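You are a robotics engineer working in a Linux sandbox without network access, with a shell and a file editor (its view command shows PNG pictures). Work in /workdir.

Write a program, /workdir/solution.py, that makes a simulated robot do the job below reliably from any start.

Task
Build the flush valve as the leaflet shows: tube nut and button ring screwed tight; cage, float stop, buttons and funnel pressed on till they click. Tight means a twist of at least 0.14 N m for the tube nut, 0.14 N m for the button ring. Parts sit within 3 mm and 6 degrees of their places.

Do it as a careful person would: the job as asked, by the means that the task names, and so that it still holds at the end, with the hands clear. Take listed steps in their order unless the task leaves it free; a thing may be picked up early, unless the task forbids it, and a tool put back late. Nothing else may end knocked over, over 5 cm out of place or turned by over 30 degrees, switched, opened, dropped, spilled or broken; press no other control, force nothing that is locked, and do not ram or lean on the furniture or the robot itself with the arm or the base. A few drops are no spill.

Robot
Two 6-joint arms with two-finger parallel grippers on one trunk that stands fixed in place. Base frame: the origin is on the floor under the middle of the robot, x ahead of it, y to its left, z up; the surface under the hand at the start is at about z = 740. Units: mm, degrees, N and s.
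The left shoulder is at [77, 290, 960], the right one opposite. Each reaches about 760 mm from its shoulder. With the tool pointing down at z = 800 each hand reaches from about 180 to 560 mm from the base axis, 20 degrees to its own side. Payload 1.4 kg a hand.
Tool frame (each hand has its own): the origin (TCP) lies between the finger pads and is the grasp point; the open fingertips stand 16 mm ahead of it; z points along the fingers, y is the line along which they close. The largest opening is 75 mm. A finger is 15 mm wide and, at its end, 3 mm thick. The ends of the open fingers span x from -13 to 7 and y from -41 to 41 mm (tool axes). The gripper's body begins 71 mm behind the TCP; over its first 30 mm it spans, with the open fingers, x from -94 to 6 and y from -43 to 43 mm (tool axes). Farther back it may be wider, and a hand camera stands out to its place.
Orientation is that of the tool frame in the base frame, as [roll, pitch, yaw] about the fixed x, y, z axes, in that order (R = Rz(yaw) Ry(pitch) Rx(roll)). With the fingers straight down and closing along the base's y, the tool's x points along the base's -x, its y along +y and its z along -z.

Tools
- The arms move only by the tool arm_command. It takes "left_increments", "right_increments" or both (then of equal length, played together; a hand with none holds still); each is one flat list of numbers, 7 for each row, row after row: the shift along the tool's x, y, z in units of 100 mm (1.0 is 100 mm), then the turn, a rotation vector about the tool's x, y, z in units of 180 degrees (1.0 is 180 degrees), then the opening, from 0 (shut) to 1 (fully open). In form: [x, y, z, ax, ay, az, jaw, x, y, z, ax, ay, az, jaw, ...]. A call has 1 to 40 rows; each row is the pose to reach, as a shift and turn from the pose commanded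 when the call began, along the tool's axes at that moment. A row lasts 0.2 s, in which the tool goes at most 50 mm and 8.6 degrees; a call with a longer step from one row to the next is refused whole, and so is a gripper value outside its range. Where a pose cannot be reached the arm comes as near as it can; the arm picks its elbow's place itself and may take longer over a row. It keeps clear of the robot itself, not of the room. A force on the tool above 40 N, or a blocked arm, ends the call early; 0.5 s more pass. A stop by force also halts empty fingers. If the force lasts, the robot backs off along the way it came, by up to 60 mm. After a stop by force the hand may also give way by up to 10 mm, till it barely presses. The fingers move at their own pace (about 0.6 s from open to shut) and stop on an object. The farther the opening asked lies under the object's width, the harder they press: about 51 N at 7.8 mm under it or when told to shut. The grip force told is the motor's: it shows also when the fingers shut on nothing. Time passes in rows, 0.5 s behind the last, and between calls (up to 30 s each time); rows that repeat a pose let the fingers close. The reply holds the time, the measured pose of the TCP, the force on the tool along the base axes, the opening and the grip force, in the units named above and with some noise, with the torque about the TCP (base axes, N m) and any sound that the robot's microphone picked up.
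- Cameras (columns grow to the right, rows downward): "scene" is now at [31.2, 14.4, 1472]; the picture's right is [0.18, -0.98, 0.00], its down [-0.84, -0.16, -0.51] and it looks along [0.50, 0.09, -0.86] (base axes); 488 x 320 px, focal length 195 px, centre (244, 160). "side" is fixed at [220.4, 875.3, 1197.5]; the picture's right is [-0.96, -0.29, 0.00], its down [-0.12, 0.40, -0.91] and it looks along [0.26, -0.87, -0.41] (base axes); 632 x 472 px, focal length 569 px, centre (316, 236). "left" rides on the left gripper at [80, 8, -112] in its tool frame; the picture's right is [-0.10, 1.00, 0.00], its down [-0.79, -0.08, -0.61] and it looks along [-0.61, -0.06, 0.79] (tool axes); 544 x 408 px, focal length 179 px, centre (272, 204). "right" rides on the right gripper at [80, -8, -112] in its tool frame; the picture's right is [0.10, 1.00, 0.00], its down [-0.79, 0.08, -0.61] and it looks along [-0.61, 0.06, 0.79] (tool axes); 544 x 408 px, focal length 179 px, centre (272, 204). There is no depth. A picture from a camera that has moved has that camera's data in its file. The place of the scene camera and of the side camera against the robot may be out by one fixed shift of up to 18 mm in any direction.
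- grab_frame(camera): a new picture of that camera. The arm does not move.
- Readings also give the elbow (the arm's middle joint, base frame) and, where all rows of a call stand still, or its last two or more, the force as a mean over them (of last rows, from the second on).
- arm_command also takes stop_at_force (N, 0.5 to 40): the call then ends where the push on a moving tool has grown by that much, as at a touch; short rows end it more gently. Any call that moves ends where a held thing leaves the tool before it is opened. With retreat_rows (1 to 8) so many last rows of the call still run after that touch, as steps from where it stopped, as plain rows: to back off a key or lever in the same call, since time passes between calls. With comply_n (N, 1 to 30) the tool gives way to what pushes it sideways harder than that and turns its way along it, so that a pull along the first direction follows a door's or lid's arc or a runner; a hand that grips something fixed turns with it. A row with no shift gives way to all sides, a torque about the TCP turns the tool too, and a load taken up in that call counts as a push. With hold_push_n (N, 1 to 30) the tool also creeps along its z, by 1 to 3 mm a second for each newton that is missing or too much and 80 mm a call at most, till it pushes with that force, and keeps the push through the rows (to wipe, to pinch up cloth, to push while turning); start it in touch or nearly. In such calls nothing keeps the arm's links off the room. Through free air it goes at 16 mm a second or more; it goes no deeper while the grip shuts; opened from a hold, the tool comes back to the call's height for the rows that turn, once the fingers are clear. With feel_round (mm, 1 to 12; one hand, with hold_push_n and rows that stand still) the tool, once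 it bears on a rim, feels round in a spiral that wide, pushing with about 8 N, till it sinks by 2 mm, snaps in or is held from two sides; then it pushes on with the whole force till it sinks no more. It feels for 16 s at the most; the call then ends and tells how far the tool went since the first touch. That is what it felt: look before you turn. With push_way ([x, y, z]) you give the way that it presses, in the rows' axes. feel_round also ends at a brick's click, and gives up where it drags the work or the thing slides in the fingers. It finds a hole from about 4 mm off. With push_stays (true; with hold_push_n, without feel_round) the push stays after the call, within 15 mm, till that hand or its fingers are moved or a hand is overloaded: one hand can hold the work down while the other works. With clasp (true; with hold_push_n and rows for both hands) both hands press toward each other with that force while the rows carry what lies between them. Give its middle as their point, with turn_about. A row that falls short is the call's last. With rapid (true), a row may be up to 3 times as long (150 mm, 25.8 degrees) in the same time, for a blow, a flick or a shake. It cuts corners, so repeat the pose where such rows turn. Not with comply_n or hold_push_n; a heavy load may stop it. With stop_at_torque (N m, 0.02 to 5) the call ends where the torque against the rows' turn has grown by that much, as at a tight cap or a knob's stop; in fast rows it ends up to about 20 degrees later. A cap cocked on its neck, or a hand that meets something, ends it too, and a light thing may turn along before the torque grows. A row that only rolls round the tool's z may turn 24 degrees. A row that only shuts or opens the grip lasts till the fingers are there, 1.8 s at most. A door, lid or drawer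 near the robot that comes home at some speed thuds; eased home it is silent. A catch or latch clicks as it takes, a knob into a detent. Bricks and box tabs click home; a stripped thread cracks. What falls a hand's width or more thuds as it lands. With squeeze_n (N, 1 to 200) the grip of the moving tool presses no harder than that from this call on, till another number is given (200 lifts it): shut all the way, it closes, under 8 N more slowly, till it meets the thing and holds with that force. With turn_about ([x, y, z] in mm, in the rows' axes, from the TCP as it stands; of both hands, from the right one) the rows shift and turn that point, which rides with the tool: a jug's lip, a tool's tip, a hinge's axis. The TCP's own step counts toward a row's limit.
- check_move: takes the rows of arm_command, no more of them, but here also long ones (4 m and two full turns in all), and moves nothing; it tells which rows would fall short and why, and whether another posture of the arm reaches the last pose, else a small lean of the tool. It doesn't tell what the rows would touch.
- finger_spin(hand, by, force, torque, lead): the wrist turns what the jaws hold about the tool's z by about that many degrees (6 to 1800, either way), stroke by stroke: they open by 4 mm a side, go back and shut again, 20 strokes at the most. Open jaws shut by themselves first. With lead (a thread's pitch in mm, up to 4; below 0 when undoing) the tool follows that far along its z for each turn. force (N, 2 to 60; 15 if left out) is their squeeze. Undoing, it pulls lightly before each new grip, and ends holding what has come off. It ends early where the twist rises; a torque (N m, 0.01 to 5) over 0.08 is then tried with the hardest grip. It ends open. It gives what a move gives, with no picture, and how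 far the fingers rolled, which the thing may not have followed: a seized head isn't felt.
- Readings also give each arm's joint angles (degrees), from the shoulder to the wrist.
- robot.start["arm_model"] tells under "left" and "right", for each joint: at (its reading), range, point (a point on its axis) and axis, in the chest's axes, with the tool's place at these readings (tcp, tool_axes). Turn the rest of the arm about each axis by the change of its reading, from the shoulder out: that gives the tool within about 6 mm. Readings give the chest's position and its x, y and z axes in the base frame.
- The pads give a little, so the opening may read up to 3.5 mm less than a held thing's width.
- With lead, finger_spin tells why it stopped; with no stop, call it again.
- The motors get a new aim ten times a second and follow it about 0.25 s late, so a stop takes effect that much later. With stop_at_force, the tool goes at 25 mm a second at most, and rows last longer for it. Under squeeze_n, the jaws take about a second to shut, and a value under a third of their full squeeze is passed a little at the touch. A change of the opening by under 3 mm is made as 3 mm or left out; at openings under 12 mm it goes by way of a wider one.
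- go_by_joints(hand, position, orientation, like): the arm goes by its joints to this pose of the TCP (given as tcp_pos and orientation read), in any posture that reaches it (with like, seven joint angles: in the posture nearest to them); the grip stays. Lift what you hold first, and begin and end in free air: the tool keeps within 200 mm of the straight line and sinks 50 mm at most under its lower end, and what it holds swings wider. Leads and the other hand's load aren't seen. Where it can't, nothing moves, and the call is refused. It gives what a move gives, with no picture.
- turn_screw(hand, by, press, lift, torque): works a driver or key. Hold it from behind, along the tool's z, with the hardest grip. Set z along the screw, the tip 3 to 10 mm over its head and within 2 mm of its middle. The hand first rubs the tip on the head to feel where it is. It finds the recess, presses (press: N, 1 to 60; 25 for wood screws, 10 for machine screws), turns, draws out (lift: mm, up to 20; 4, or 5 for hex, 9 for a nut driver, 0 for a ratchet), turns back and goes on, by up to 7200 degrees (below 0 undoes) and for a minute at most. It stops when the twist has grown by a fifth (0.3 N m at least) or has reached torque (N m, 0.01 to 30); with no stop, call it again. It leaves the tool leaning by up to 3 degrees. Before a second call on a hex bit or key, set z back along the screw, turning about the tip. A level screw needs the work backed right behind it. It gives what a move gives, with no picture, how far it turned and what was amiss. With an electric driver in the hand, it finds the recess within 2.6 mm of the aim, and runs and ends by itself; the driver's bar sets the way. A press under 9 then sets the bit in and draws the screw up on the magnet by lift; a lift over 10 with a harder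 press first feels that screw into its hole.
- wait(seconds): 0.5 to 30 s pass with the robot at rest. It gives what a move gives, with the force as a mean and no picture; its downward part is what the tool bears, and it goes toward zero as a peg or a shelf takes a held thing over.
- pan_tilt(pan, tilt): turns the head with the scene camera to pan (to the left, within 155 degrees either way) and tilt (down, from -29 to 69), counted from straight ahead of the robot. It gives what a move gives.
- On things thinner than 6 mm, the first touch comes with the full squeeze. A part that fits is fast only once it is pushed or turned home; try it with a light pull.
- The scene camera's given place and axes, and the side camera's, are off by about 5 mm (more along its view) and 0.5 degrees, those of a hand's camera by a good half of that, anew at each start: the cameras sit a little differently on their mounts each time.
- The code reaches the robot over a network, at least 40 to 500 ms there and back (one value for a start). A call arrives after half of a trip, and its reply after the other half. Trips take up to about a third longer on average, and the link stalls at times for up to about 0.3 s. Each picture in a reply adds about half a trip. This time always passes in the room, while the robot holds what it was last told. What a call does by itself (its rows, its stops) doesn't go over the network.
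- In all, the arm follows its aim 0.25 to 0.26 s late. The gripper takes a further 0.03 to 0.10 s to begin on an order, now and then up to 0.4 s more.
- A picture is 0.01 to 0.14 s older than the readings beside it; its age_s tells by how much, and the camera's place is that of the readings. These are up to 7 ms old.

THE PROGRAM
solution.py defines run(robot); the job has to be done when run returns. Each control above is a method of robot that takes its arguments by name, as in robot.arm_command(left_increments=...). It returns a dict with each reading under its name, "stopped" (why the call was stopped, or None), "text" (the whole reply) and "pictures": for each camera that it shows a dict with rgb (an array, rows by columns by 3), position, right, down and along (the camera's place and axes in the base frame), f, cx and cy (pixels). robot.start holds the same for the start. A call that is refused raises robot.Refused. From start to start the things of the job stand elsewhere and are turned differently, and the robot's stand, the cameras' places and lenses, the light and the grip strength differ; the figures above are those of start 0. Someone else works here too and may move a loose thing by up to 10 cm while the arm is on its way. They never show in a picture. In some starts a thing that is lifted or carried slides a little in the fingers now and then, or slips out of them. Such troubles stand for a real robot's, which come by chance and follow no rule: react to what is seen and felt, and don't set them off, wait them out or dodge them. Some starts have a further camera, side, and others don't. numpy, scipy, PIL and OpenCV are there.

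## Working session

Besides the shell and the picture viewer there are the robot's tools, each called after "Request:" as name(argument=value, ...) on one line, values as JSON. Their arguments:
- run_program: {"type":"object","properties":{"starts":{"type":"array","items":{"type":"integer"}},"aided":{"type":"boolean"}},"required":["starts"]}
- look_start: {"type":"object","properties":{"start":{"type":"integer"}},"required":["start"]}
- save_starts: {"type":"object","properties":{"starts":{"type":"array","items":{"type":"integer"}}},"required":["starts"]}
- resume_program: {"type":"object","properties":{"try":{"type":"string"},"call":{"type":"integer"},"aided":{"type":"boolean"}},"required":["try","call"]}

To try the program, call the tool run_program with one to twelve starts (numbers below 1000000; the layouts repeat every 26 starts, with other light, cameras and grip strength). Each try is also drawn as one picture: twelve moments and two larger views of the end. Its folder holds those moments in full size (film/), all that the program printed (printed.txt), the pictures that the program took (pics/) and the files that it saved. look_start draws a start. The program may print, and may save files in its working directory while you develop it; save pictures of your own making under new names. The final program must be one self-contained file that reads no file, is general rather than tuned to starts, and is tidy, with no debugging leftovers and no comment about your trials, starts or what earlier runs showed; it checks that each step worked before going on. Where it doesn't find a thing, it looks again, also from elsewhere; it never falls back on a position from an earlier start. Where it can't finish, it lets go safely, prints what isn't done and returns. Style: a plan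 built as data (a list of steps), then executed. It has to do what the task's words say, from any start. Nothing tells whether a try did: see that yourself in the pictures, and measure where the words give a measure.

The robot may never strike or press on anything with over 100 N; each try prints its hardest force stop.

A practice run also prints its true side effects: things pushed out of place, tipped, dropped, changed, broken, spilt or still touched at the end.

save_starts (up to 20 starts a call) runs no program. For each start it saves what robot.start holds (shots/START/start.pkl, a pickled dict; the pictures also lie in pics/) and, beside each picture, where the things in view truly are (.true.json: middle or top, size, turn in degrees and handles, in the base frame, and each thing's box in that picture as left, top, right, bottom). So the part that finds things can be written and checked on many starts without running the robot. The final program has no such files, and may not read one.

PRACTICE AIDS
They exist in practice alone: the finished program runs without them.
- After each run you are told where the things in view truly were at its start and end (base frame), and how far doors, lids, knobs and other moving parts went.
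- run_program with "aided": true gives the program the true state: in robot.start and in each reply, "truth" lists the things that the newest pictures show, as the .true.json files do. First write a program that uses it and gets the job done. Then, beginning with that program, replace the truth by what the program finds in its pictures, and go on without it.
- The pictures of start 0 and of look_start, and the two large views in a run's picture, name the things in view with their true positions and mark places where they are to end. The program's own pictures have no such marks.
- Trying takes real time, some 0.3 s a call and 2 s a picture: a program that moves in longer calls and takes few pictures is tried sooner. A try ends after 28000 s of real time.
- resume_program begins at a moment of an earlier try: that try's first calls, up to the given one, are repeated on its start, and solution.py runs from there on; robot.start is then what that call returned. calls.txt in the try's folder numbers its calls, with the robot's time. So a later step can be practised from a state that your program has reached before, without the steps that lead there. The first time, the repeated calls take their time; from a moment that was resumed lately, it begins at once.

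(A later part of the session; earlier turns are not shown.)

View /workdir/runs/045_start145/film.png

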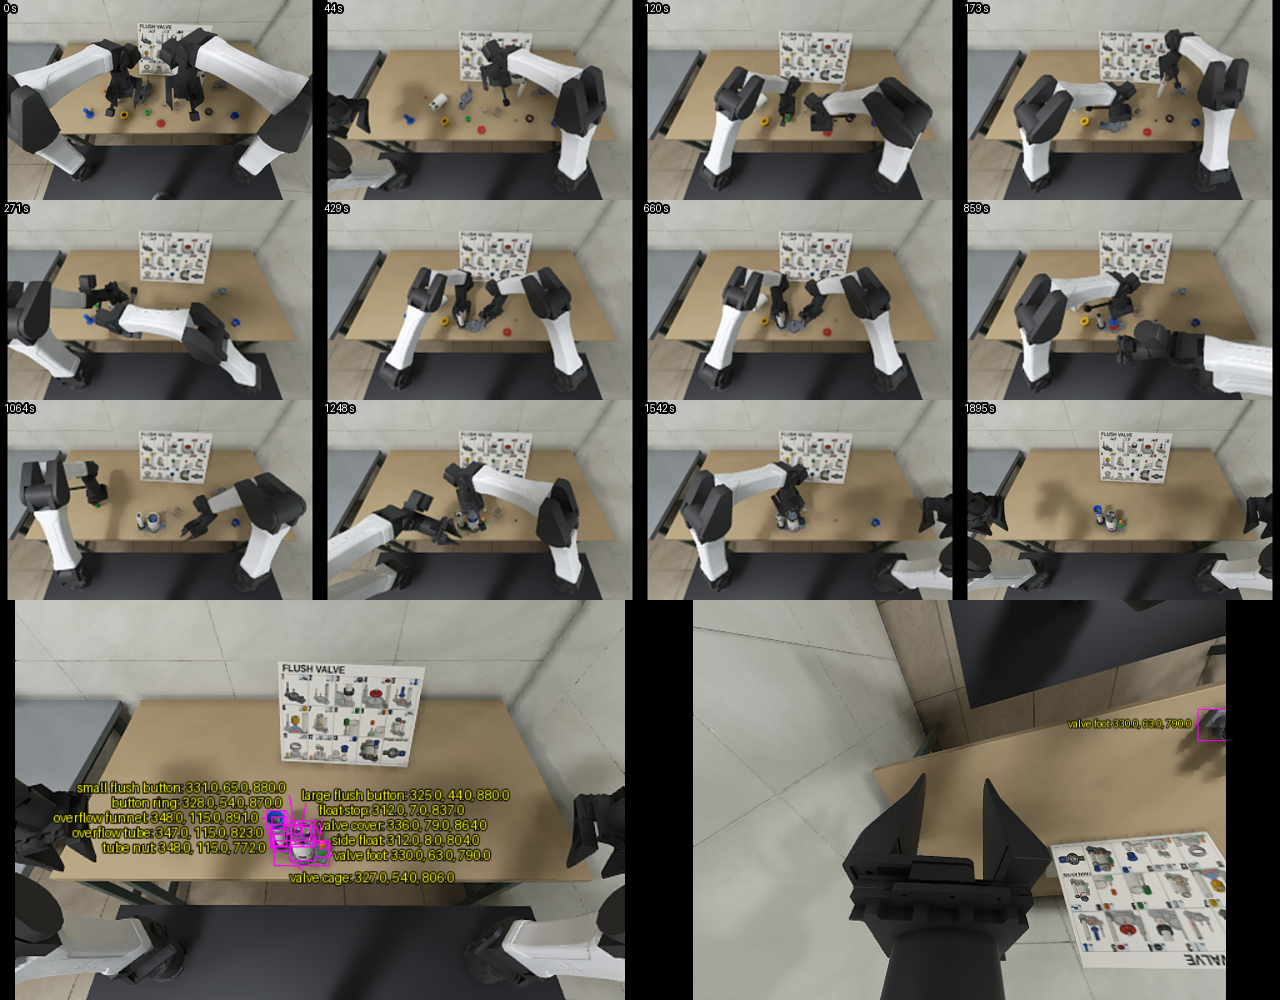

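View /workdir/runs/045_start140/film.png

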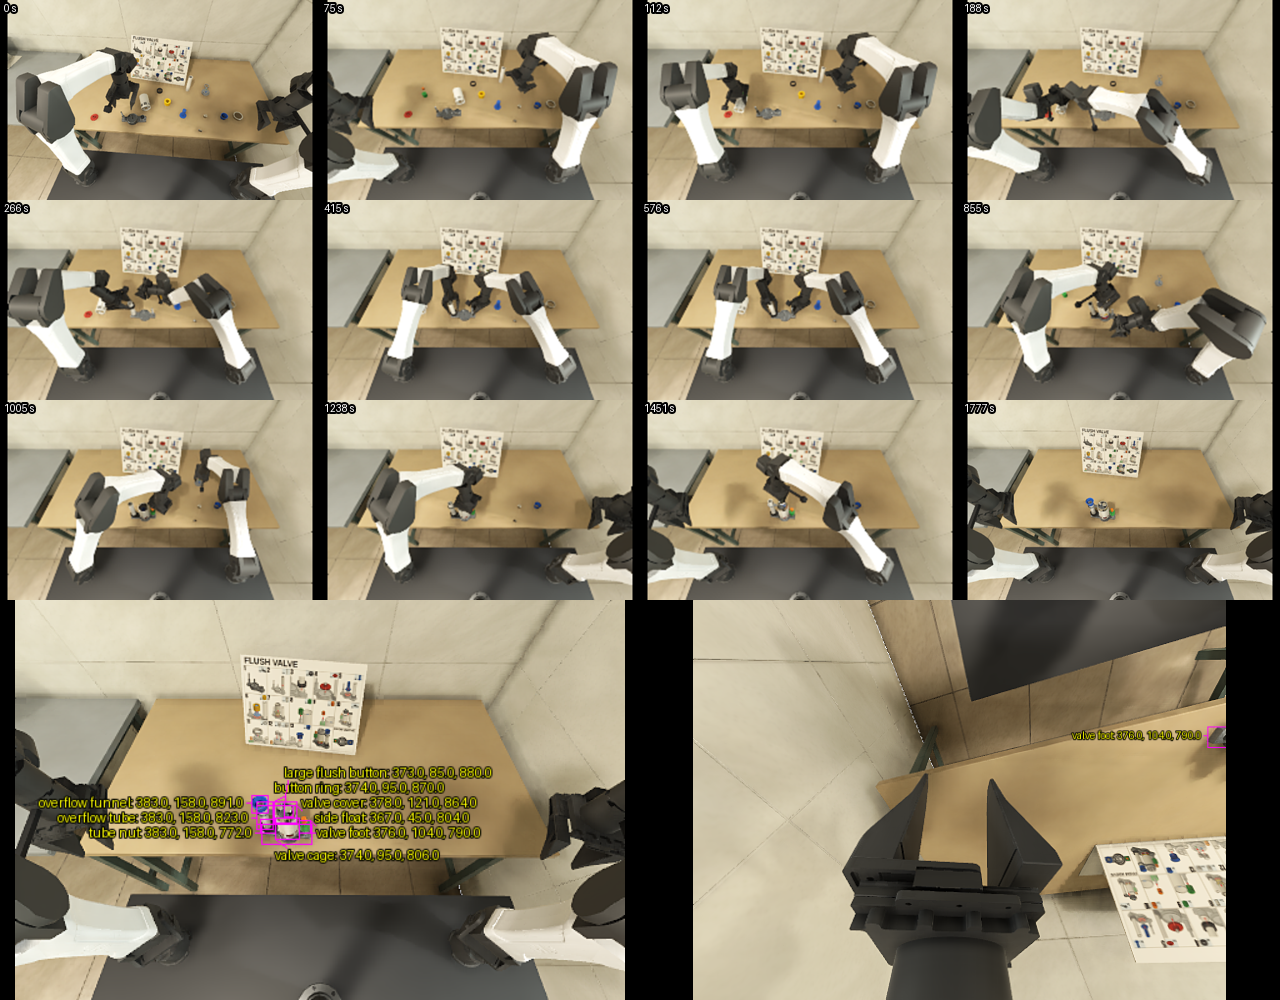

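```bash
cd /workdir && for s in 139 140 141 142 143 144 145; do cmp runs/045_start$s/solution.py solution.py && echo "$s same file; sounds: $(grep -o -i -E 'thud|crack' runs/045_start$s/calls.txt | sort | uniq -c | tr '\n' ' ')"; done; head -c 1200 runs/045_start145/calls.txt; echo; tail -5 runs/045_start145/calls.txt | cut -c1-250
```

```text
139 same file; sounds: 
140 same file; sounds: 
141 same file; sounds: 
142 same file; sounds: 
143 same file; sounds: 
144 same file; sounds: 
145 same file; sounds: 
1 3.1 s arm_command
2 6.6 s arm_command
3 8.0 s pan_tilt
4 8.2 s grab_frame
5 12.3 s arm_command
6 12.6 s grab_frame
7 15.0 s arm_command
8 15.3 s grab_frame
9 17.9 s arm_command
10 18.3 s grab_frame
11 20.7 s arm_command
12 21.0 s grab_frame
13 23.3 s arm_command
14 23.7 s grab_frame
15 26.0 s arm_command
16 26.3 s grab_frame
17 29.9 s arm_command
18 31.8 s arm_command
19 32.1 s grab_frame
20 32.6 s grab_frame
21 34.9 s arm_command
22 35.2 s grab_frame
23 37.8 s arm_command
24 38.0 s grab_frame
25 38.5 s grab_frame
26 40.9 s arm_command
27 41.2 s grab_frame
28 43.6 s arm_command
29 43.9 s grab_frame
30 46.2 s arm_command
31 46.5 s grab_frame
32 50.1 s arm_command
33 81.5 s arm_command
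34 86.0 s arm_command
35 86.3 s grab_frame
36 88.1 s arm_command
37 89.5 s arm_command
38 89.8 s grab_frame
39 91.4 s arm_command
40 93.0 s arm_command
41 93.2 s grab_frame
42 93.7 s grab_frame
43 96.2 s arm_command
44 96.5 s grab_frame
45 96.9 s grab_frame
46 98.9 s arm_command
47 100.8 s arm_command
48 102.2 s arm_command
49 103.2 s arm_command
50 104.8 s arm_command
51 105.1 s grab_frame
52 105.6 s grab_frame
53 108.5 s arm_command
54 112.4 s arm_command
55 112.7 s grab_frame
56 113.1 s grab_frame
1207 1889.0 s arm_command
1208 1890.6 s arm_command
1209 1890.9 s grab_frame
1210 1891.3 s grab_frame
1211 1895.0 s arm_command
```

Request:
run_program(starts=[146,147,148,149,150])

```text
start 146: the program ran to its end; ended at 2062 s after 1359 calls; force stops 0; side effects: none; picture: runs/046_start146/film.png
truly, at the start (base frame, mm): valve foot middle [566.0, -59.0, 790.0], turned -91.0 degrees; valve seal middle [313.0, -8.0, 747.0], turned 174.0 degrees; valve piston middle [601.0, 108.0, 774.0], turned 168.0 degrees; ring float middle [472.0, 128.0, 755.0], turned 70.0 degrees; overflow tube middle [635.0, -242.0, 807.0], turned -76.0 degrees; side float middle [394.0, 307.0, 754.0], turned -145.0 degrees; valve cover middle [695.0, -396.0, 755.0], turned -77.0 degrees; tube nut middle [429.0, -210.0, 747.0], turned 8.0 degrees; valve cage middle [504.0, 239.0, 768.0], turned 173.0 degrees; float stop middle [405.0, 407.0, 748.0], turned -131.0 degrees; button ring middle [436.0, -465.0, 747.0], turned 136.0 degrees; large flush button middle [389.0, -344.0, 749.0], turned 149.0 degrees; small flush button middle [475.0, -356.0, 747.0], turned -177.0 degrees; overflow funnel middle [463.0, -289.0, 753.0], turned 127.0 degrees
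truly, at the end (base frame, mm): valve foot middle [328.0, 61.0, 790.0], turned 86.0 degrees; valve seal middle [327.0, 52.0, 763.0], turned 138.0 degrees; valve piston middle [327.0, 52.0, 804.0], turned -159.0 degrees; ring float middle [328.0, 52.0, 789.0], turned 24.0 degrees; overflow tube middle [332.0, 115.0, 823.0], turned 35.0 degrees; side float middle [323.0, 2.0, 804.0], turned 120.0 degrees; valve cover middle [329.0, 78.0, 864.0], turned 85.0 degrees; tube nut middle [332.0, 116.0, 772.0], turned 63.0 degrees; valve cage middle [327.0, 52.0, 806.0], turned 44.0 degrees; float stop middle [323.0, 2.0, 837.0], turned 93.0 degrees; button ring middle [327.0, 52.0, 870.0], turned -67.0 degrees; large flush button middle [326.0, 42.0, 880.0], turned -80.0 degrees; small flush button middle [328.0, 64.0, 880.0], turned -64.0 degrees; overflow funnel middle [332.0, 116.0, 891.0], turned -114.0 degrees
The nut is tight at 0.47 N m.
Trouble: stopped in row 4 (left hand): the held thing left the tool; the commanded pose is now the measured one
The cage has clicked.
Trouble: the side float is not where it was
The float stop has clicked.
The button ring is tight at 0.41 N m.
Trouble: the small button is not where it was
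Trouble: the small button is not where it was
Trouble: the small button is not where it was
Trouble: the small button is not where it was
Trouble: the small button is not where it was
Trouble: the small button is not where it was
The small button has clicked.
The large button has clicked.
The funnel has clicked.
The valve is built.

start 147: the program ran to its end; ended at 1542 s after 1229 calls; force stops 0; side effects: none; picture: runs/046_start147/film.png
truly, at the start (base frame, mm): valve foot middle [475.0, -99.0, 790.0], turned -90.0 degrees; valve seal middle [338.0, -186.0, 747.0], turned 35.0 degrees; valve piston middle [568.0, 2.0, 774.0], turned 8.0 degrees; ring float middle [448.0, 139.0, 755.0], turned -42.0 degrees; overflow tube middle [594.0, -245.0, 807.0], turned -56.0 degrees; side float middle [437.0, 67.0, 754.0], turned -83.0 degrees; valve cover middle [539.0, -427.0, 755.0], turned 104.0 degrees; tube nut middle [356.0, -55.0, 747.0], turned -14.0 degrees; valve cage middle [588.0, -121.0, 768.0], turned -31.0 degrees; float stop middle [536.0, 192.0, 748.0], turned 103.0 degrees; button ring middle [405.0, -282.0, 747.0], turned 69.0 degrees; large flush button middle [633.0, -6.0, 749.0], turned -129.0 degrees; small flush button middle [423.0, -206.0, 747.0], turned 52.0 degrees; overflow funnel middle [381.0, -386.0, 753.0], turned 98.0 degrees
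truly, at the end (base frame, mm): valve foot middle [333.0, 86.0, 790.0], turned 80.0 degrees; valve seal middle [332.0, 78.0, 763.0], turned -93.0 degrees; valve piston middle [331.0, 78.0, 804.0], turned 23.0 degrees; ring float middle [332.0, 79.0, 789.0], turned -99.0 degrees; overflow tube middle [342.0, 140.0, 823.0], turned -30.0 degrees; side float middle [323.0, 28.0, 804.0], turned -65.0 degrees; valve cover middle [336.0, 103.0, 864.0], turned 81.0 degrees; tube nut middle [342.0, 140.0, 772.0], turned -152.0 degrees; valve cage middle [331.0, 77.0, 806.0], turned -161.0 degrees; float stop middle [323.0, 28.0, 837.0], turned 20.0 degrees; button ring middle [332.0, 77.0, 870.0], turned 141.0 degrees; large flush button middle [330.0, 67.0, 880.0], turned -79.0 degrees; small flush button middle [334.0, 89.0, 880.0], turned -48.0 degrees; overflow funnel middle [342.0, 140.0, 891.0], turned 179.0 degrees
The nut is tight at 0.40 N m.
The cage has clicked.
The float stop has clicked.
The button ring is tight at 0.46 N m.
The small button has clicked.
The large button has clicked.
The funnel has clicked.
The valve is built.

start 148: the program ran to its end; ended at 1736 s after 1245 calls; force stops 0; side effects: none; picture: runs/046_start148/film.png
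truly, at the start (base frame, mm): valve foot middle [451.0, -111.0, 790.0], turned 7.0 degrees; valve seal middle [609.0, 85.0, 747.0], turned -3.0 degrees; valve piston middle [564.0, 3.0, 774.0], turned -142.0 degrees; ring float middle [406.0, -19.0, 755.0], turned 98.0 degrees; overflow tube middle [531.0, -331.0, 807.0], turned -115.0 degrees; side float middle [336.0, 141.0, 754.0], turned 150.0 degrees; valve cover middle [326.0, -302.0, 755.0], turned 147.0 degrees; tube nut middle [577.0, -94.0, 747.0], turned 25.0 degrees; valve cage middle [509.0, 154.0, 768.0], turned 117.0 degrees; float stop middle [466.0, -27.0, 748.0], turned -147.0 degrees; button ring middle [444.0, -410.0, 747.0], turned -154.0 degrees; large flush button middle [633.0, -230.0, 749.0], turned 149.0 degrees; small flush button middle [508.0, -460.0, 747.0], turned 79.0 degrees; overflow funnel middle [718.0, -351.0, 753.0], turned -133.0 degrees
truly, at the end (base frame, mm): valve foot middle [320.0, -57.0, 790.0], turned -101.0 degrees; valve seal middle [322.0, -48.0, 763.0], turned -146.0 degrees; valve piston middle [321.0, -48.0, 804.0], turned 123.0 degrees; ring float middle [321.0, -48.0, 789.0], turned 17.0 degrees; overflow tube middle [309.0, -111.0, 823.0], turned -12.0 degrees; side float middle [332.0, 0.0, 804.0], turned 135.0 degrees; valve cover middle [317.0, -75.0, 864.0], turned -100.0 degrees; tube nut middle [309.0, -111.0, 772.0], turned 32.0 degrees; valve cage middle [322.0, -48.0, 806.0], turned 21.0 degrees; float stop middle [332.0, 1.0, 837.0], turned 0.0 degrees; button ring middle [321.0, -49.0, 870.0], turned -36.0 degrees; large flush button middle [323.0, -39.0, 880.0], turned -147.0 degrees; small flush button middle [319.0, -61.0, 880.0], turned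 -53.0 degrees; overflow funnel middle [309.0, -111.0, 891.0], turned 136.0 degrees
The nut is tight at 0.49 N m.
The cage has clicked.
The float stop has clicked.
The button ring is tight at 0.34 N m.
The small button has clicked.
The large button has clicked.
The funnel has clicked.
The valve is built.

start 149: the program ran to its end; ended at 1833 s after 1357 calls; force stops 0; side effects: none; picture: runs/046_start149/film.png
truly, at the start (base frame, mm): valve foot middle [477.0, -118.0, 790.0], turned -130.0 degrees; valve seal middle [336.0, 152.0, 747.0], turned 126.0 degrees; valve piston middle [266.0, 315.0, 774.0], turned -119.0 degrees; ring float middle [268.0, 49.0, 755.0], turned -132.0 degrees; overflow tube middle [350.0, -290.0, 807.0], turned -104.0 degrees; side float middle [396.0, 36.0, 754.0], turned 128.0 degrees; valve cover middle [529.0, -403.0, 755.0], turned 84.0 degrees; tube nut middle [439.0, -280.0, 747.0], turned -47.0 degrees; valve cage middle [485.0, 256.0, 768.0], turned 144.0 degrees; float stop middle [276.0, -142.0, 748.0], turned 39.0 degrees; button ring middle [266.0, -366.0, 747.0], turned -33.0 degrees; large flush button middle [216.0, -232.0, 749.0], turned -5.0 degrees; small flush button middle [312.0, -44.0, 747.0], turned -51.0 degrees; overflow funnel middle [325.0, -231.0, 753.0], turned -176.0 degrees
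truly, at the end (base frame, mm): valve foot middle [308.0, 46.0, 790.0], turned 74.0 degrees; valve seal middle [306.0, 38.0, 763.0], turned 31.0 degrees; valve piston middle [305.0, 38.0, 804.0], turned 160.0 degrees; ring float middle [305.0, 38.0, 789.0], turned 133.0 degrees; overflow tube middle [323.0, 99.0, 823.0], turned -39.0 degrees; side float middle [292.0, -10.0, 804.0], turned 69.0 degrees; valve cover middle [313.0, 63.0, 864.0], turned 74.0 degrees; tube nut middle [323.0, 99.0, 772.0], turned 5.0 degrees; valve cage middle [305.0, 38.0, 806.0], turned 49.0 degrees; float stop middle [291.0, -10.0, 837.0], turned 58.0 degrees; button ring middle [306.0, 38.0, 870.0], turned 74.0 degrees; large flush button middle [303.0, 28.0, 880.0], turned -125.0 degrees; small flush button middle [309.0, 49.0, 880.0], turned -39.0 degrees; overflow funnel middle [323.0, 99.0, 891.0], turned -55.0 degrees
Trouble: the foot is not where it was
The nut is tight at 0.50 N m.
The cage has clicked.
The float stop has clicked.
The button ring is tight at 0.37 N m.
The small button has clicked.
The large button has clicked.
The funnel has clicked.
The valve is built.

start 150: the program ran to its end; ended at 1412 s after 1232 calls; force stops 0; side effects: none; picture: runs/046_start150/film.png
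truly, at the start (base frame, mm): valve foot middle [602.0, 216.0, 790.0], turned -28.0 degrees; valve seal middle [444.0, -150.0, 747.0], turned -59.0 degrees; valve piston middle [462.0, 26.0, 774.0], turned 93.0 degrees; ring float middle [380.0, 290.0, 755.0], turned 130.0 degrees; overflow tube middle [617.0, -325.0, 807.0], turned -87.0 degrees; side float middle [686.0, 91.0, 754.0], turned -144.0 degrees; valve cover middle [587.0, -200.0, 755.0], turned 16.0 degrees; tube nut middle [340.0, -158.0, 747.0], turned -121.0 degrees; valve cage middle [589.0, 49.0, 768.0], turned 172.0 degrees; float stop middle [500.0, -52.0, 748.0], turned 101.0 degrees; button ring middle [397.0, -332.0, 747.0], turned -100.0 degrees; large flush button middle [497.0, -439.0, 749.0], turned 3.0 degrees; small flush button middle [401.0, -212.0, 747.0], turned -143.0 degrees; overflow funnel middle [460.0, -510.0, 753.0], turned 56.0 degrees
truly, at the end (base frame, mm): valve foot middle [378.0, 113.0, 790.0], turned 75.0 degrees; valve seal middle [375.0, 104.0, 763.0], turned 172.0 degrees; valve piston middle [375.0, 104.0, 804.0], turned 86.0 degrees; ring float middle [374.0, 104.0, 789.0], turned 13.0 degrees; overflow tube middle [391.0, 166.0, 823.0], turned -70.0 degrees; side float middle [363.0, 56.0, 804.0], turned -85.0 degrees; valve cover middle [382.0, 130.0, 864.0], turned 75.0 degrees; tube nut middle [391.0, 166.0, 772.0], turned 132.0 degrees; valve cage middle [375.0, 104.0, 806.0], turned 21.0 degrees; float stop middle [363.0, 56.0, 837.0], turned -179.0 degrees; button ring middle [375.0, 105.0, 870.0], turned 46.0 degrees; large flush button middle [372.0, 95.0, 880.0], turned 108.0 degrees; small flush button middle [378.0, 116.0, 880.0], turned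 -135.0 degrees; overflow funnel middle [391.0, 166.0, 891.0], turned 110.0 degrees
The nut is tight at 0.49 N m.
The cage has clicked.
The float stop has clicked.
The button ring is tight at 0.34 N m.
The small button has clicked.
The large button has clicked.
The funnel has clicked.
The valve is built.
```

```bash
cd /workdir && cat runs/046_start146/printed.txt && ls runs/046_start146 && ls runs/046_start146/pics | wc -l && ls runs/046_start146/pics | head -5 && cat pm.py && cat t63.py && grep -n "is not where it was" solution.py
```

```text
The nut is tight at 0.47 N m.
Trouble: stopped in row 4 (left hand): the held thing left the tool; the commanded pose is now the measured one
The cage has clicked.
Trouble: the side float is not where it was
The float stop has clicked.
The button ring is tight at 0.41 N m.
Trouble: the small button is not where it was
Trouble: the small button is not where it was
Trouble: the small button is not where it was
Trouble: the small button is not where it was
Trouble: the small button is not where it was
Trouble: the small button is not where it was
The small button has clicked.
The large button has clicked.
The funnel has clicked.
The valve is built.
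calls.txt
film
film.png
pics
printed.txt
solution.py
1354
000_left.json
000_left.png
000_right.json
000_right.png
000_scene.json
"""pm.py RUN t0 t1 hand [cols] [width]: montage of the last picture of each stop -> v/a.png"""
import sys,glob,json,os
from PIL import Image,ImageDraw
run,t0,t1,hand=sys.argv[1],float(sys.argv[2]),float(sys.argv[3]),sys.argv[4]
cols=int(sys.argv[5]) if len(sys.argv)>5 else 5; w=int(sys.argv[6]) if len(sys.argv)>6 else 300
C={int(l.split()[0]):(float(l.split()[1]),l.split()[3]) for l in open('runs/%s/calls.txt'%run)}
A=sorted((int(os.path.basename(f).split('_')[0]),f) for f in glob.glob('runs/%s/pics/*.png'%run) if not os.path.basename(f).startswith('000'))
F={g:f for g,(_,f) in zip([n for n in C if C[n][1]=='grab_frame'],A) if f.endswith(hand+'.png')}
N=[n for n in sorted(F) if n in C and t0<=C[n][0]<=t1 and n+1 not in F]
h=w*3//4; W=Image.new('RGB',(w*cols,h*((len(N)+cols-1)//cols)))
for i,n in enumerate(N):
    m=Image.open(F[n]).rotate(180).resize((w,h)); j=json.load(open(F[n][:-3]+'json')); d=ImageDraw.Draw(m); d.rectangle((0,h-12,w,h),fill='black')
    d.text((2,h-12),'#%d %.0fs %s'%(n,C[n][0],[round(x) for x in j['position']]),fill='yellow'); W.paste(m,(w*(i%cols),h*(i//cols)))
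W.save('v/a.png'); print(len(N))
"""t63.py RUN t0 t1: centre crops round the valve top, both hands"""
import sys,glob,json,os,numpy as np
from PIL import Image,ImageDraw
run,t0,t1=sys.argv[1],float(sys.argv[2]),float(sys.argv[3]); P=np.array(eval(sys.argv[4]),float); step=int(sys.argv[5])
C={int(l.split()[0]):(float(l.split()[1]),l.split()[3]) for l in open('runs/%s/calls.txt'%run)}
A=sorted((int(os.path.basename(f).split('_')[0]),f) for f in glob.glob('runs/%s/pics/*.png'%run) if not os.path.basename(f).startswith('000'))
F={g:f for g,(_,f) in zip([n for n in C if C[n][1]=='grab_frame'],A)}
out=[]
for n in sorted(F):
    if not t0<=C[n][0]<=t1 or (n+1 in F and F[n+1][-8:]==F[n][-8:]): continue
    j=json.load(open(F[n][:-3]+'json')); d=P-j['position']; X=np.array([j['right'],j['down'],j['along']])@d
    if X[2]<30 or np.linalg.norm(d)>330 or (len(sys.argv)>6 and sys.argv[6] not in F[n]): continue
    u,v=X[:2]/X[2]*j['f']+[j['cx'],j['cy']]; r=45*j['f']/X[2]
    m=Image.open(F[n]).crop((int(u-r),int(v-r),int(u+r),int(v+r))).rotate(180).resize((190,190),Image.BICUBIC); ImageDraw.Draw(m).text((2,2),'%.0fs %s'%(C[n][0],F[n][-8:-4]),fill='yellow'); out.append(m)
out=out[::step][:28]; W=Image.new('RGB',(190*7,190*((len(out)+6)//7)))
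for i,m in enumerate(out): W.paste(m,(190*(i%7),190*(i//7)))
W.save('v/a.png'); print(len(out))
1973:            raise Trouble('the %s is not where it was' % name)
```

View /workdir/runs/046_start146/film.png

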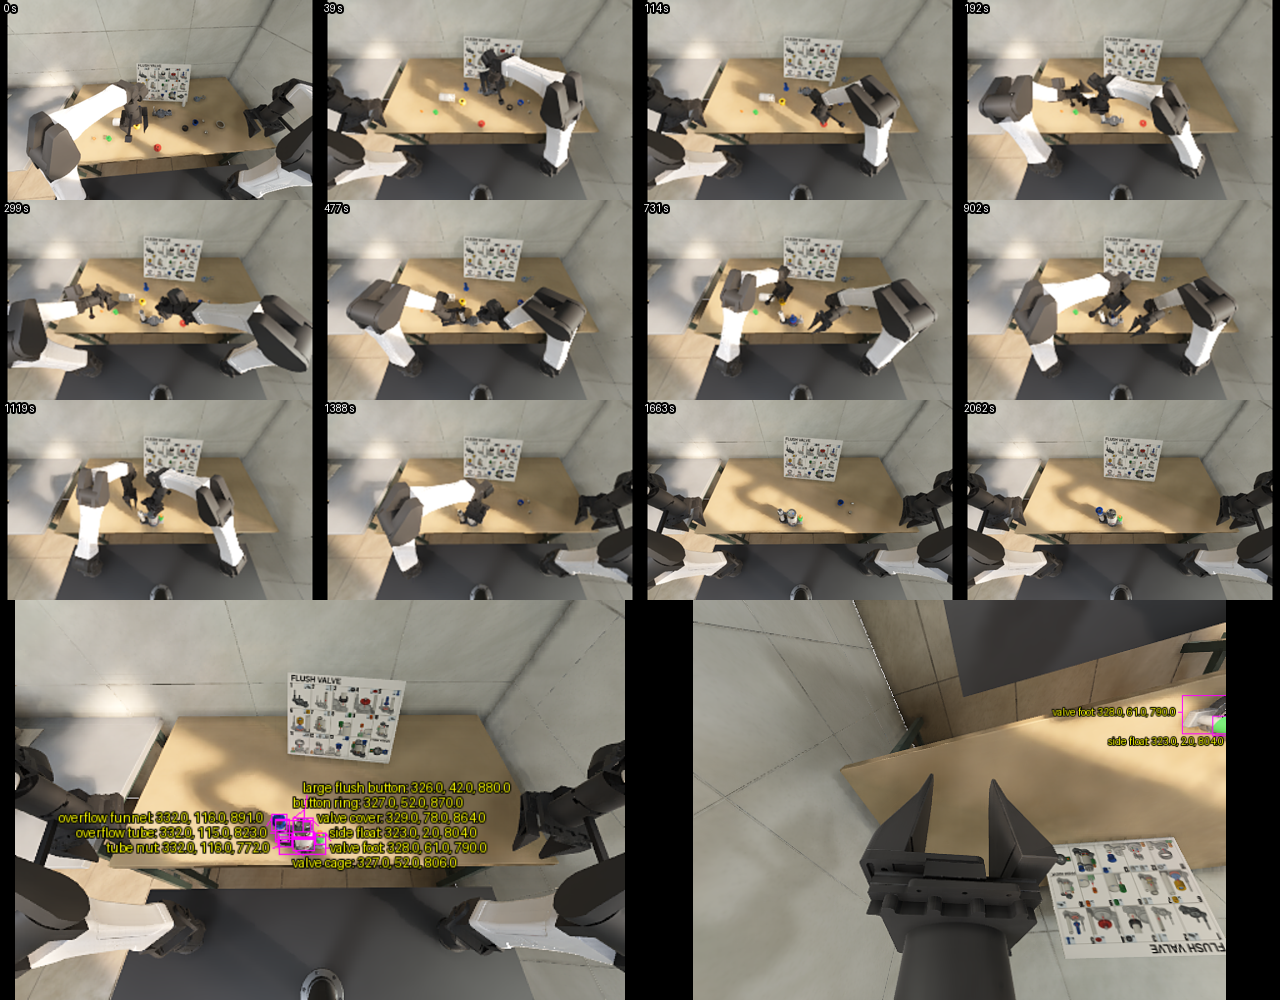

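```bash
cd /workdir && mkdir -p v && python3 pm.py 046_start146 690 960 left 6 210 && cp v/a.png v/slip146.png && python3 pm.py 046_start146 1440 1760 right 6 210 && cp v/a.png v/btn146.png && sed -n 1925,2010p solution.py
```

```text
46
42
        reach = np.array([norm(spots - shoulder(hand)[:2], axis=1) for hand in SIDE])
        left, right = (abs(reach - 360) - 50).clip(0)
        both, chosen = (reach.max(0) - 450).clip(0) / 2 + (280 - reach.min(0)).clip(0), []
        for cost in (both, left, right, both, left, right):
            for k in best_first(merit - cost)[:1]:
                chosen.append(spots[k])
                merit[norm(spots - spots[k], axis=1) < 70] = -np.inf
        return chosen

    def spread_out(self, name, spots, rest):
        """The poses, at these spots and turned every way, in which a part that rests so is clear of everything."""
        poses = np.array([shift(*spot) @ turn('z', yaw) @ rest for spot in spots for yaw in range(0, 360, 45)])
        return [T for T in poses if clearance(SHAPES[name], T[None], self.standing([name]))[0] > 10
                and self.inside_table(carry(T, SHAPES[name].extremes)[:, :2]).min() > 15]

    def stages(self, name, lasting=False):
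        """Free poses for a part on the table, in batches: standing, then lying or turned."""
        spots, (upright, *others) = self.free_spots(name, lasting), rests(name)
        turned = [upright] if name in KEYED else [R for R in others if lying(R)]
        yield [shift(*spot) @ R for spot in spots for R in [upright] + [R for R in others if not lying(R)] * lasting]
        yield [T for R in turned for T in self.spread_out(name, spots, R)[:24]]

    def crowding(self, site):
        """The parts that lie where the valve would stand at that site."""
        return [name for name in self.parts() if name != 'foot' and not self.belief.parent[name]
                and WORK_ROOM.distance(carry(inv(site) @ self.belief[name], SHAPES[name].extremes)).min() < 0]

    def choose_site(self):
        """Where the foot shall stand: across the robot, with the socket well within reach of one hand."""
        options = []
        for hand, side in SIDE.items():
            for x, y in np.mgrid[280:501:15, 30:241:15].reshape(2, -1).T:
                site = shift(x, y * side, TABLE) @ turn('z', 90 * side)
                near = norm(carry(site, [SOCKET_X, 0, 0])[:2] - shoulder(hand)[:2])
                far = norm(site[:2, 3] - shoulder(OTHER[hand])[:2])
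                if (290 < near < 385 and self.inside_table(carry(site, SHAPES['foot'].corners)[:, :2]).min() > 25
                        and clearance(WORK_ROOM, site[None], self.fixtures)[0] > 0):
                    options.append((abs(near - 330) / 25 + max(far - 450, 0) / 50 + len(self.crowding(site)), site))
        if not options:
            raise Trouble('there is no room on the table')
        return min(options, key=lambda option: option[0])[1]

    # ------------------------------------------------------------ taking

    def confirm(self, hand, name):
        """Makes sure that a part is still about where it is believed to be."""
        if not any(self.sees(hand, name) for _ in range(2)):
            self.lose(self.bottom(name))
            raise Trouble('the %s is not where it was' % name)

    def miss(self, hand, T):
        return (self.belief[hand] - T)[:3, 3]

    def grasp_pose(self, name, grasp, heading):
        """Where the tool has to be to grasp the part as it is now believed to rest."""
        T = self.level(name)
        if name not in KEYED and tilt(T) < 20:
            T = shift(*carry(T, [0, 0, grasp.height])) @ shift(z=-grasp.height)
        return T @ grasp.tool(heading)

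    def holds(self, hand):
        """Whether the part is between the fingers; slack ones feel for it."""
        name, grasp = self.held[hand]
        if self.arms.squeeze(hand) < 0.35:
            self.arms.grip(hand, 0, 2.5)
        return self.arms.opening(hand) > (7 if SHAPES[name].give else grasp.width - 6.5)

    def clamp(self, hand, squeeze=CARRYING_GRIP):
        """Shuts the hand on its part; one that gives is only just pinched, so that it stays round."""
        name, grasp = self.held[hand]
        if SHAPES[name].give and grasp.mounts:
            self.arms.grip(hand, grasp.width - 2.8)
        else:
            self.arms.grip(hand, 0, squeeze)

    def close_on(self, hand, name, grasp, heading, squeeze):
        """Brings the open hand down round a part and shuts it."""
        arms = self.arms
        for slack in (1.3, 1.3, 1.7, 2.1, 2.6, 3.2):
            arms.line(hand, self.grasp_pose(name, grasp, heading), mm=16)
            self.confirm(hand, name)
            miss = self.miss(hand, self.grasp_pose(name, grasp, heading))
            there = (abs(miss) < [slack, slack, slack + 0.2]).all()
            if there or norm(miss) > 15:
                break
        if not there:
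```

View /workdir/v/slip146.png

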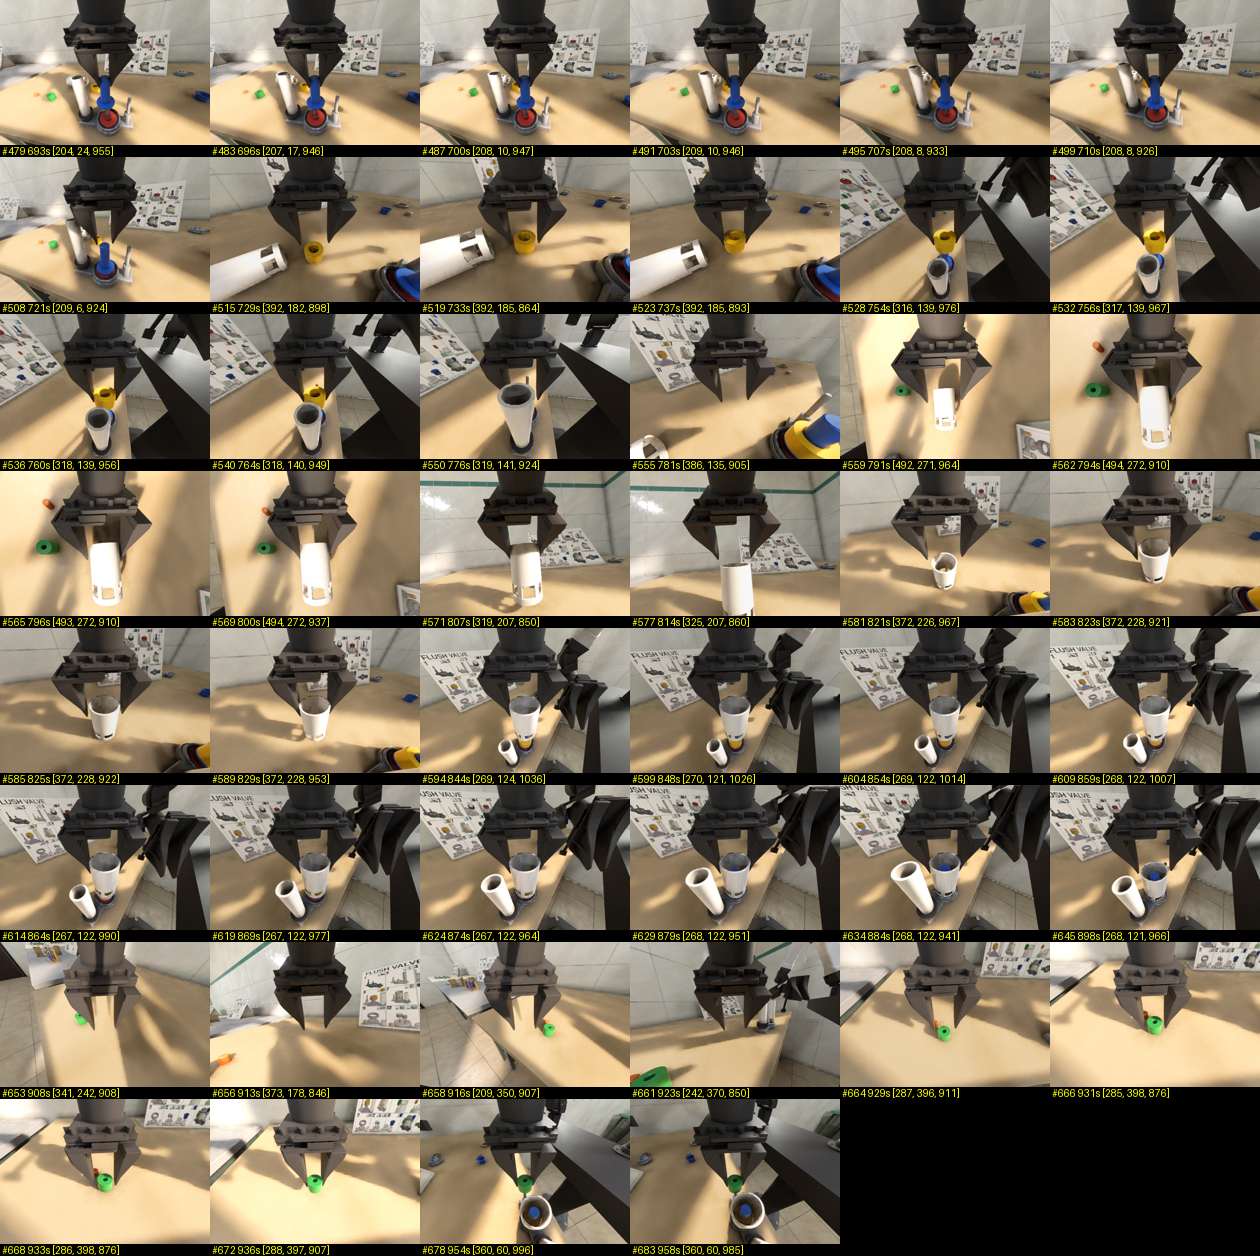

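View /workdir/v/btn146.png

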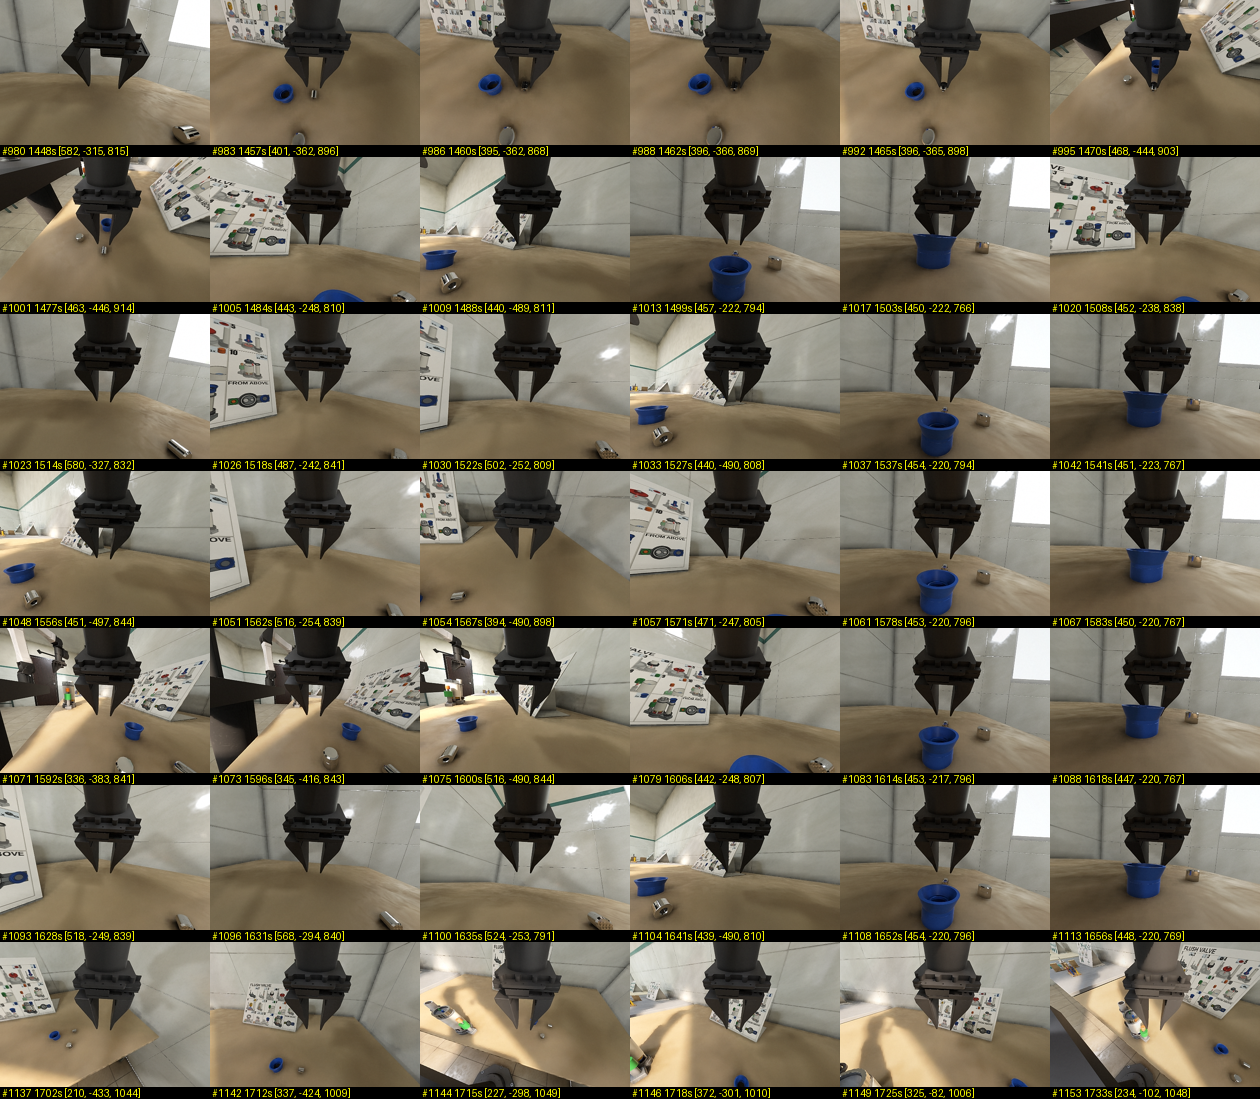

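```bash
cd /workdir && ls -la src && grep -n "^def \|^class \|    def " solution.py | sed -n 1,400p | awk -F: '{printf "%s:%s\n",$1,$2}' | sed 's/    def //' | cut -c1-110 | tail -135
```

```text
total 156
drwxr-xr-x  2 agent agent  4096 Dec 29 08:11 .
drwxr-xr-x 17 agent agent  4096 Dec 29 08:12 ..
-rw-r--r--  1 agent agent  5422 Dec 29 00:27 a_geo.py
-rw-r--r--  1 agent agent 12237 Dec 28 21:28 b_solid.py
-rw-r--r--  1 agent agent  6833 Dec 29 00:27 c_parts.py
-rw-r--r--  1 agent agent 10274 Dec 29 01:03 d_picture.py
-rw-r--r--  1 agent agent 12821 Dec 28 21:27 e_belief.py
-rw-r--r--  1 agent agent  7982 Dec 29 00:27 f_arms.py
-rw-r--r--  1 agent agent 15218 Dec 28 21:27 g_scene.py
-rw-r--r--  1 agent agent 22754 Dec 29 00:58 h_find.py
-rw-r--r--  1 agent agent 19904 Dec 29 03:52 i_skills.py
-rw-r--r--  1 agent agent 22817 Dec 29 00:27 j_build.py
1219:room(self, hand, q, obstacles, opening=None, arm=None)
1233:ease_of(self, hand, poses, obstacles, opening, rise=40, strict=True, push=0, arm=None)
1251:grasp_merits(self, hand, name, T, spare, **needs)
1264:route(self, hand, goal)
1271:    free(a, b, margin)
1280:    climb(q, margin, jitter)
1307:above(self, hand, T)
1317:travel(self, hand, T, opening=None, alone=False)
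1338:busy(self, hand)
1341:parked(self, hand)
1344:park(self, hand)
1348:make_way(self, hand, poses, opening=None)
1354:views(self, hand, point, merit, distances=(130, 170, 220), but=(), arm=None)
1379:go_and_see(self, hand, point, merit, **options)
1390:frame(self, camera)
1393:shoot(self, hand)
1402:look(self, hand, *doubts)
1406:study(self, picture, hand, *doubts)
1414:    placed(belief)
1418:    screens(belief, name)
1441:calibrate(self, hand, picture)
1467:def overhead(picture)
1477:def locate(picture, camera, solid, colour, guesses, reach, screens=())
1490:def find_furniture(picture)
1494:best(solid, colour, guesses, reach, yaws)
1508:def bare(picture, camera, screens)
1519:def patches(mask)
1526:def sightings(picture, camera, name, patch, screens, ways)
1530:silhouette(T)
1533:slide(T, yaws, reach)
1552:class Sight
1558:evidence(self, name, T, chance)
1568:class Lead
1575:weigh(self, sights)
1582:def alike(name, A, B)
1590:def overlap(name, T, other, S)
1599:class Finder(Scene)
1602:__init__(self, robot)
1610:bottom(self, name)
1616:family(self, name)
1619:loose(self, name)
1622:unsure(self)
1625:lose(self, name)
1630:dropped(self, name)
1635:inside_table(self, points)
1639:settle(self, name)
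1648:look(self, hand, *doubts)
1658:neighbours(self, name)
1662:lead(self, name, T)
1673:choose(self, placed)
1691:discover(self, picture, hand, names, elusive=())
1732:furnish(self, unseen=())
1739:survey(self)
1761:chart(self, tour, overview)
1776:approach(self, point, merit, distances, but=())
1786:overlook(self, point, radius, but)
1792:relocate(self)
1803:search(self, *needed)
1832:hollowness(self, name, top)
1850:check_ends(self, name)
1863:likeness(self, rating, name)
1867:sees(self, hand, name, mm=30, yaws=(0, -15, 15, -30, 30))
1891:def pairing(name, pick, place)
1897:class Handler(Finder)
1900:__init__(self, robot)
1904:level(self, name)
1909:merits(self, name, T, spare=6, strict=True, **needs)
1916:free_spots(self, name, lasting)
1934:spread_out(self, name, spots, rest)
1940:stages(self, name, lasting=False)
1947:crowding(self, site)
1952:choose_site(self)
1969:confirm(self, hand, name)
1975:miss(self, hand, T)
1978:grasp_pose(self, name, grasp, heading)
1985:holds(self, hand)
1992:clamp(self, hand, squeeze=CARRYING_GRIP)
2000:close_on(self, hand, name, grasp, heading, squeeze)
2017:seize(self, hand, name, grasp, heading, squeeze=CARRYING_GRIP, spare=6)
2029:take(self, hand, name, grasp)
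2036:lift(self, hand)
2041:between_pads(self, hand)
2047:check_held(self, hand, viewers=(), doubts=())
2070:tool_for(self, name, T)
2074:best_turn(self, hand, T, **needs)
2082:spin_for(self, hand, T, **needs)
2088:carry_to(self, hand, T)
2094:let_go(self, hand, rise=35)
2100:put_down(self, hand, T)
2113:put_aside(self, hand)
2124:strokes(self, name)
2146:no_grasp(self, name)
2160:next_move(self, name, goals, shunned)
2184:tumble(self, name)
2190:    rate(hand, T)
2210:fetch(self, name, goals)
2235:move(self, name, poses)
2239:clear_away(self, name)
2249:class Fit
2261:clear(self)
2266:needs(self)
2278:def tight(twists)
2283:class Builder(Handler)
2286:__init__(self, robot)
2291:seat(self, fit, height=0.0)
2297:aim(self, fit, height)
2304:offset(self, fit)
2308:height(self, fit)
2311:stray(self, fit, aside=(0, 0))
2316:goal(self, fit)
2322:watch(self, hand, fit, spin)
2336:    merit(towards)
2345:jostle(self, fit, grasp)
2351:sway(self, fit, degrees)
2358:hover(self, hand, fit)
2372:bring_on(self, hand, fit)
2381:    move_to(height, aside, **options)
2390:    sinks_to(height, aside, lag)
2416:lower(self, hand, fit)
2428:press(self, hand, fit, viewers)
2446:look_on_base(self, fit, viewers, heights)
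2460:check_on_base(self, fit, viewers, heights)
2470:leave(self, hand, fit, viewers=())
2482:regrip(self, fit)
2496:stroke(self, fit)
2513:hold_foot(self, hand, poses)
2522:twist(self, hand, fit, headings)
2549:screw(self, fit)
2584:askew(self, fit)
2588:mount(self, fit)
2611:prepare(self)
2620:free_hands(self, fit=None)
2640:attempt(self, action, *fit)
2661:withdraw(self, fit=None)
2686:def run(robot)
```

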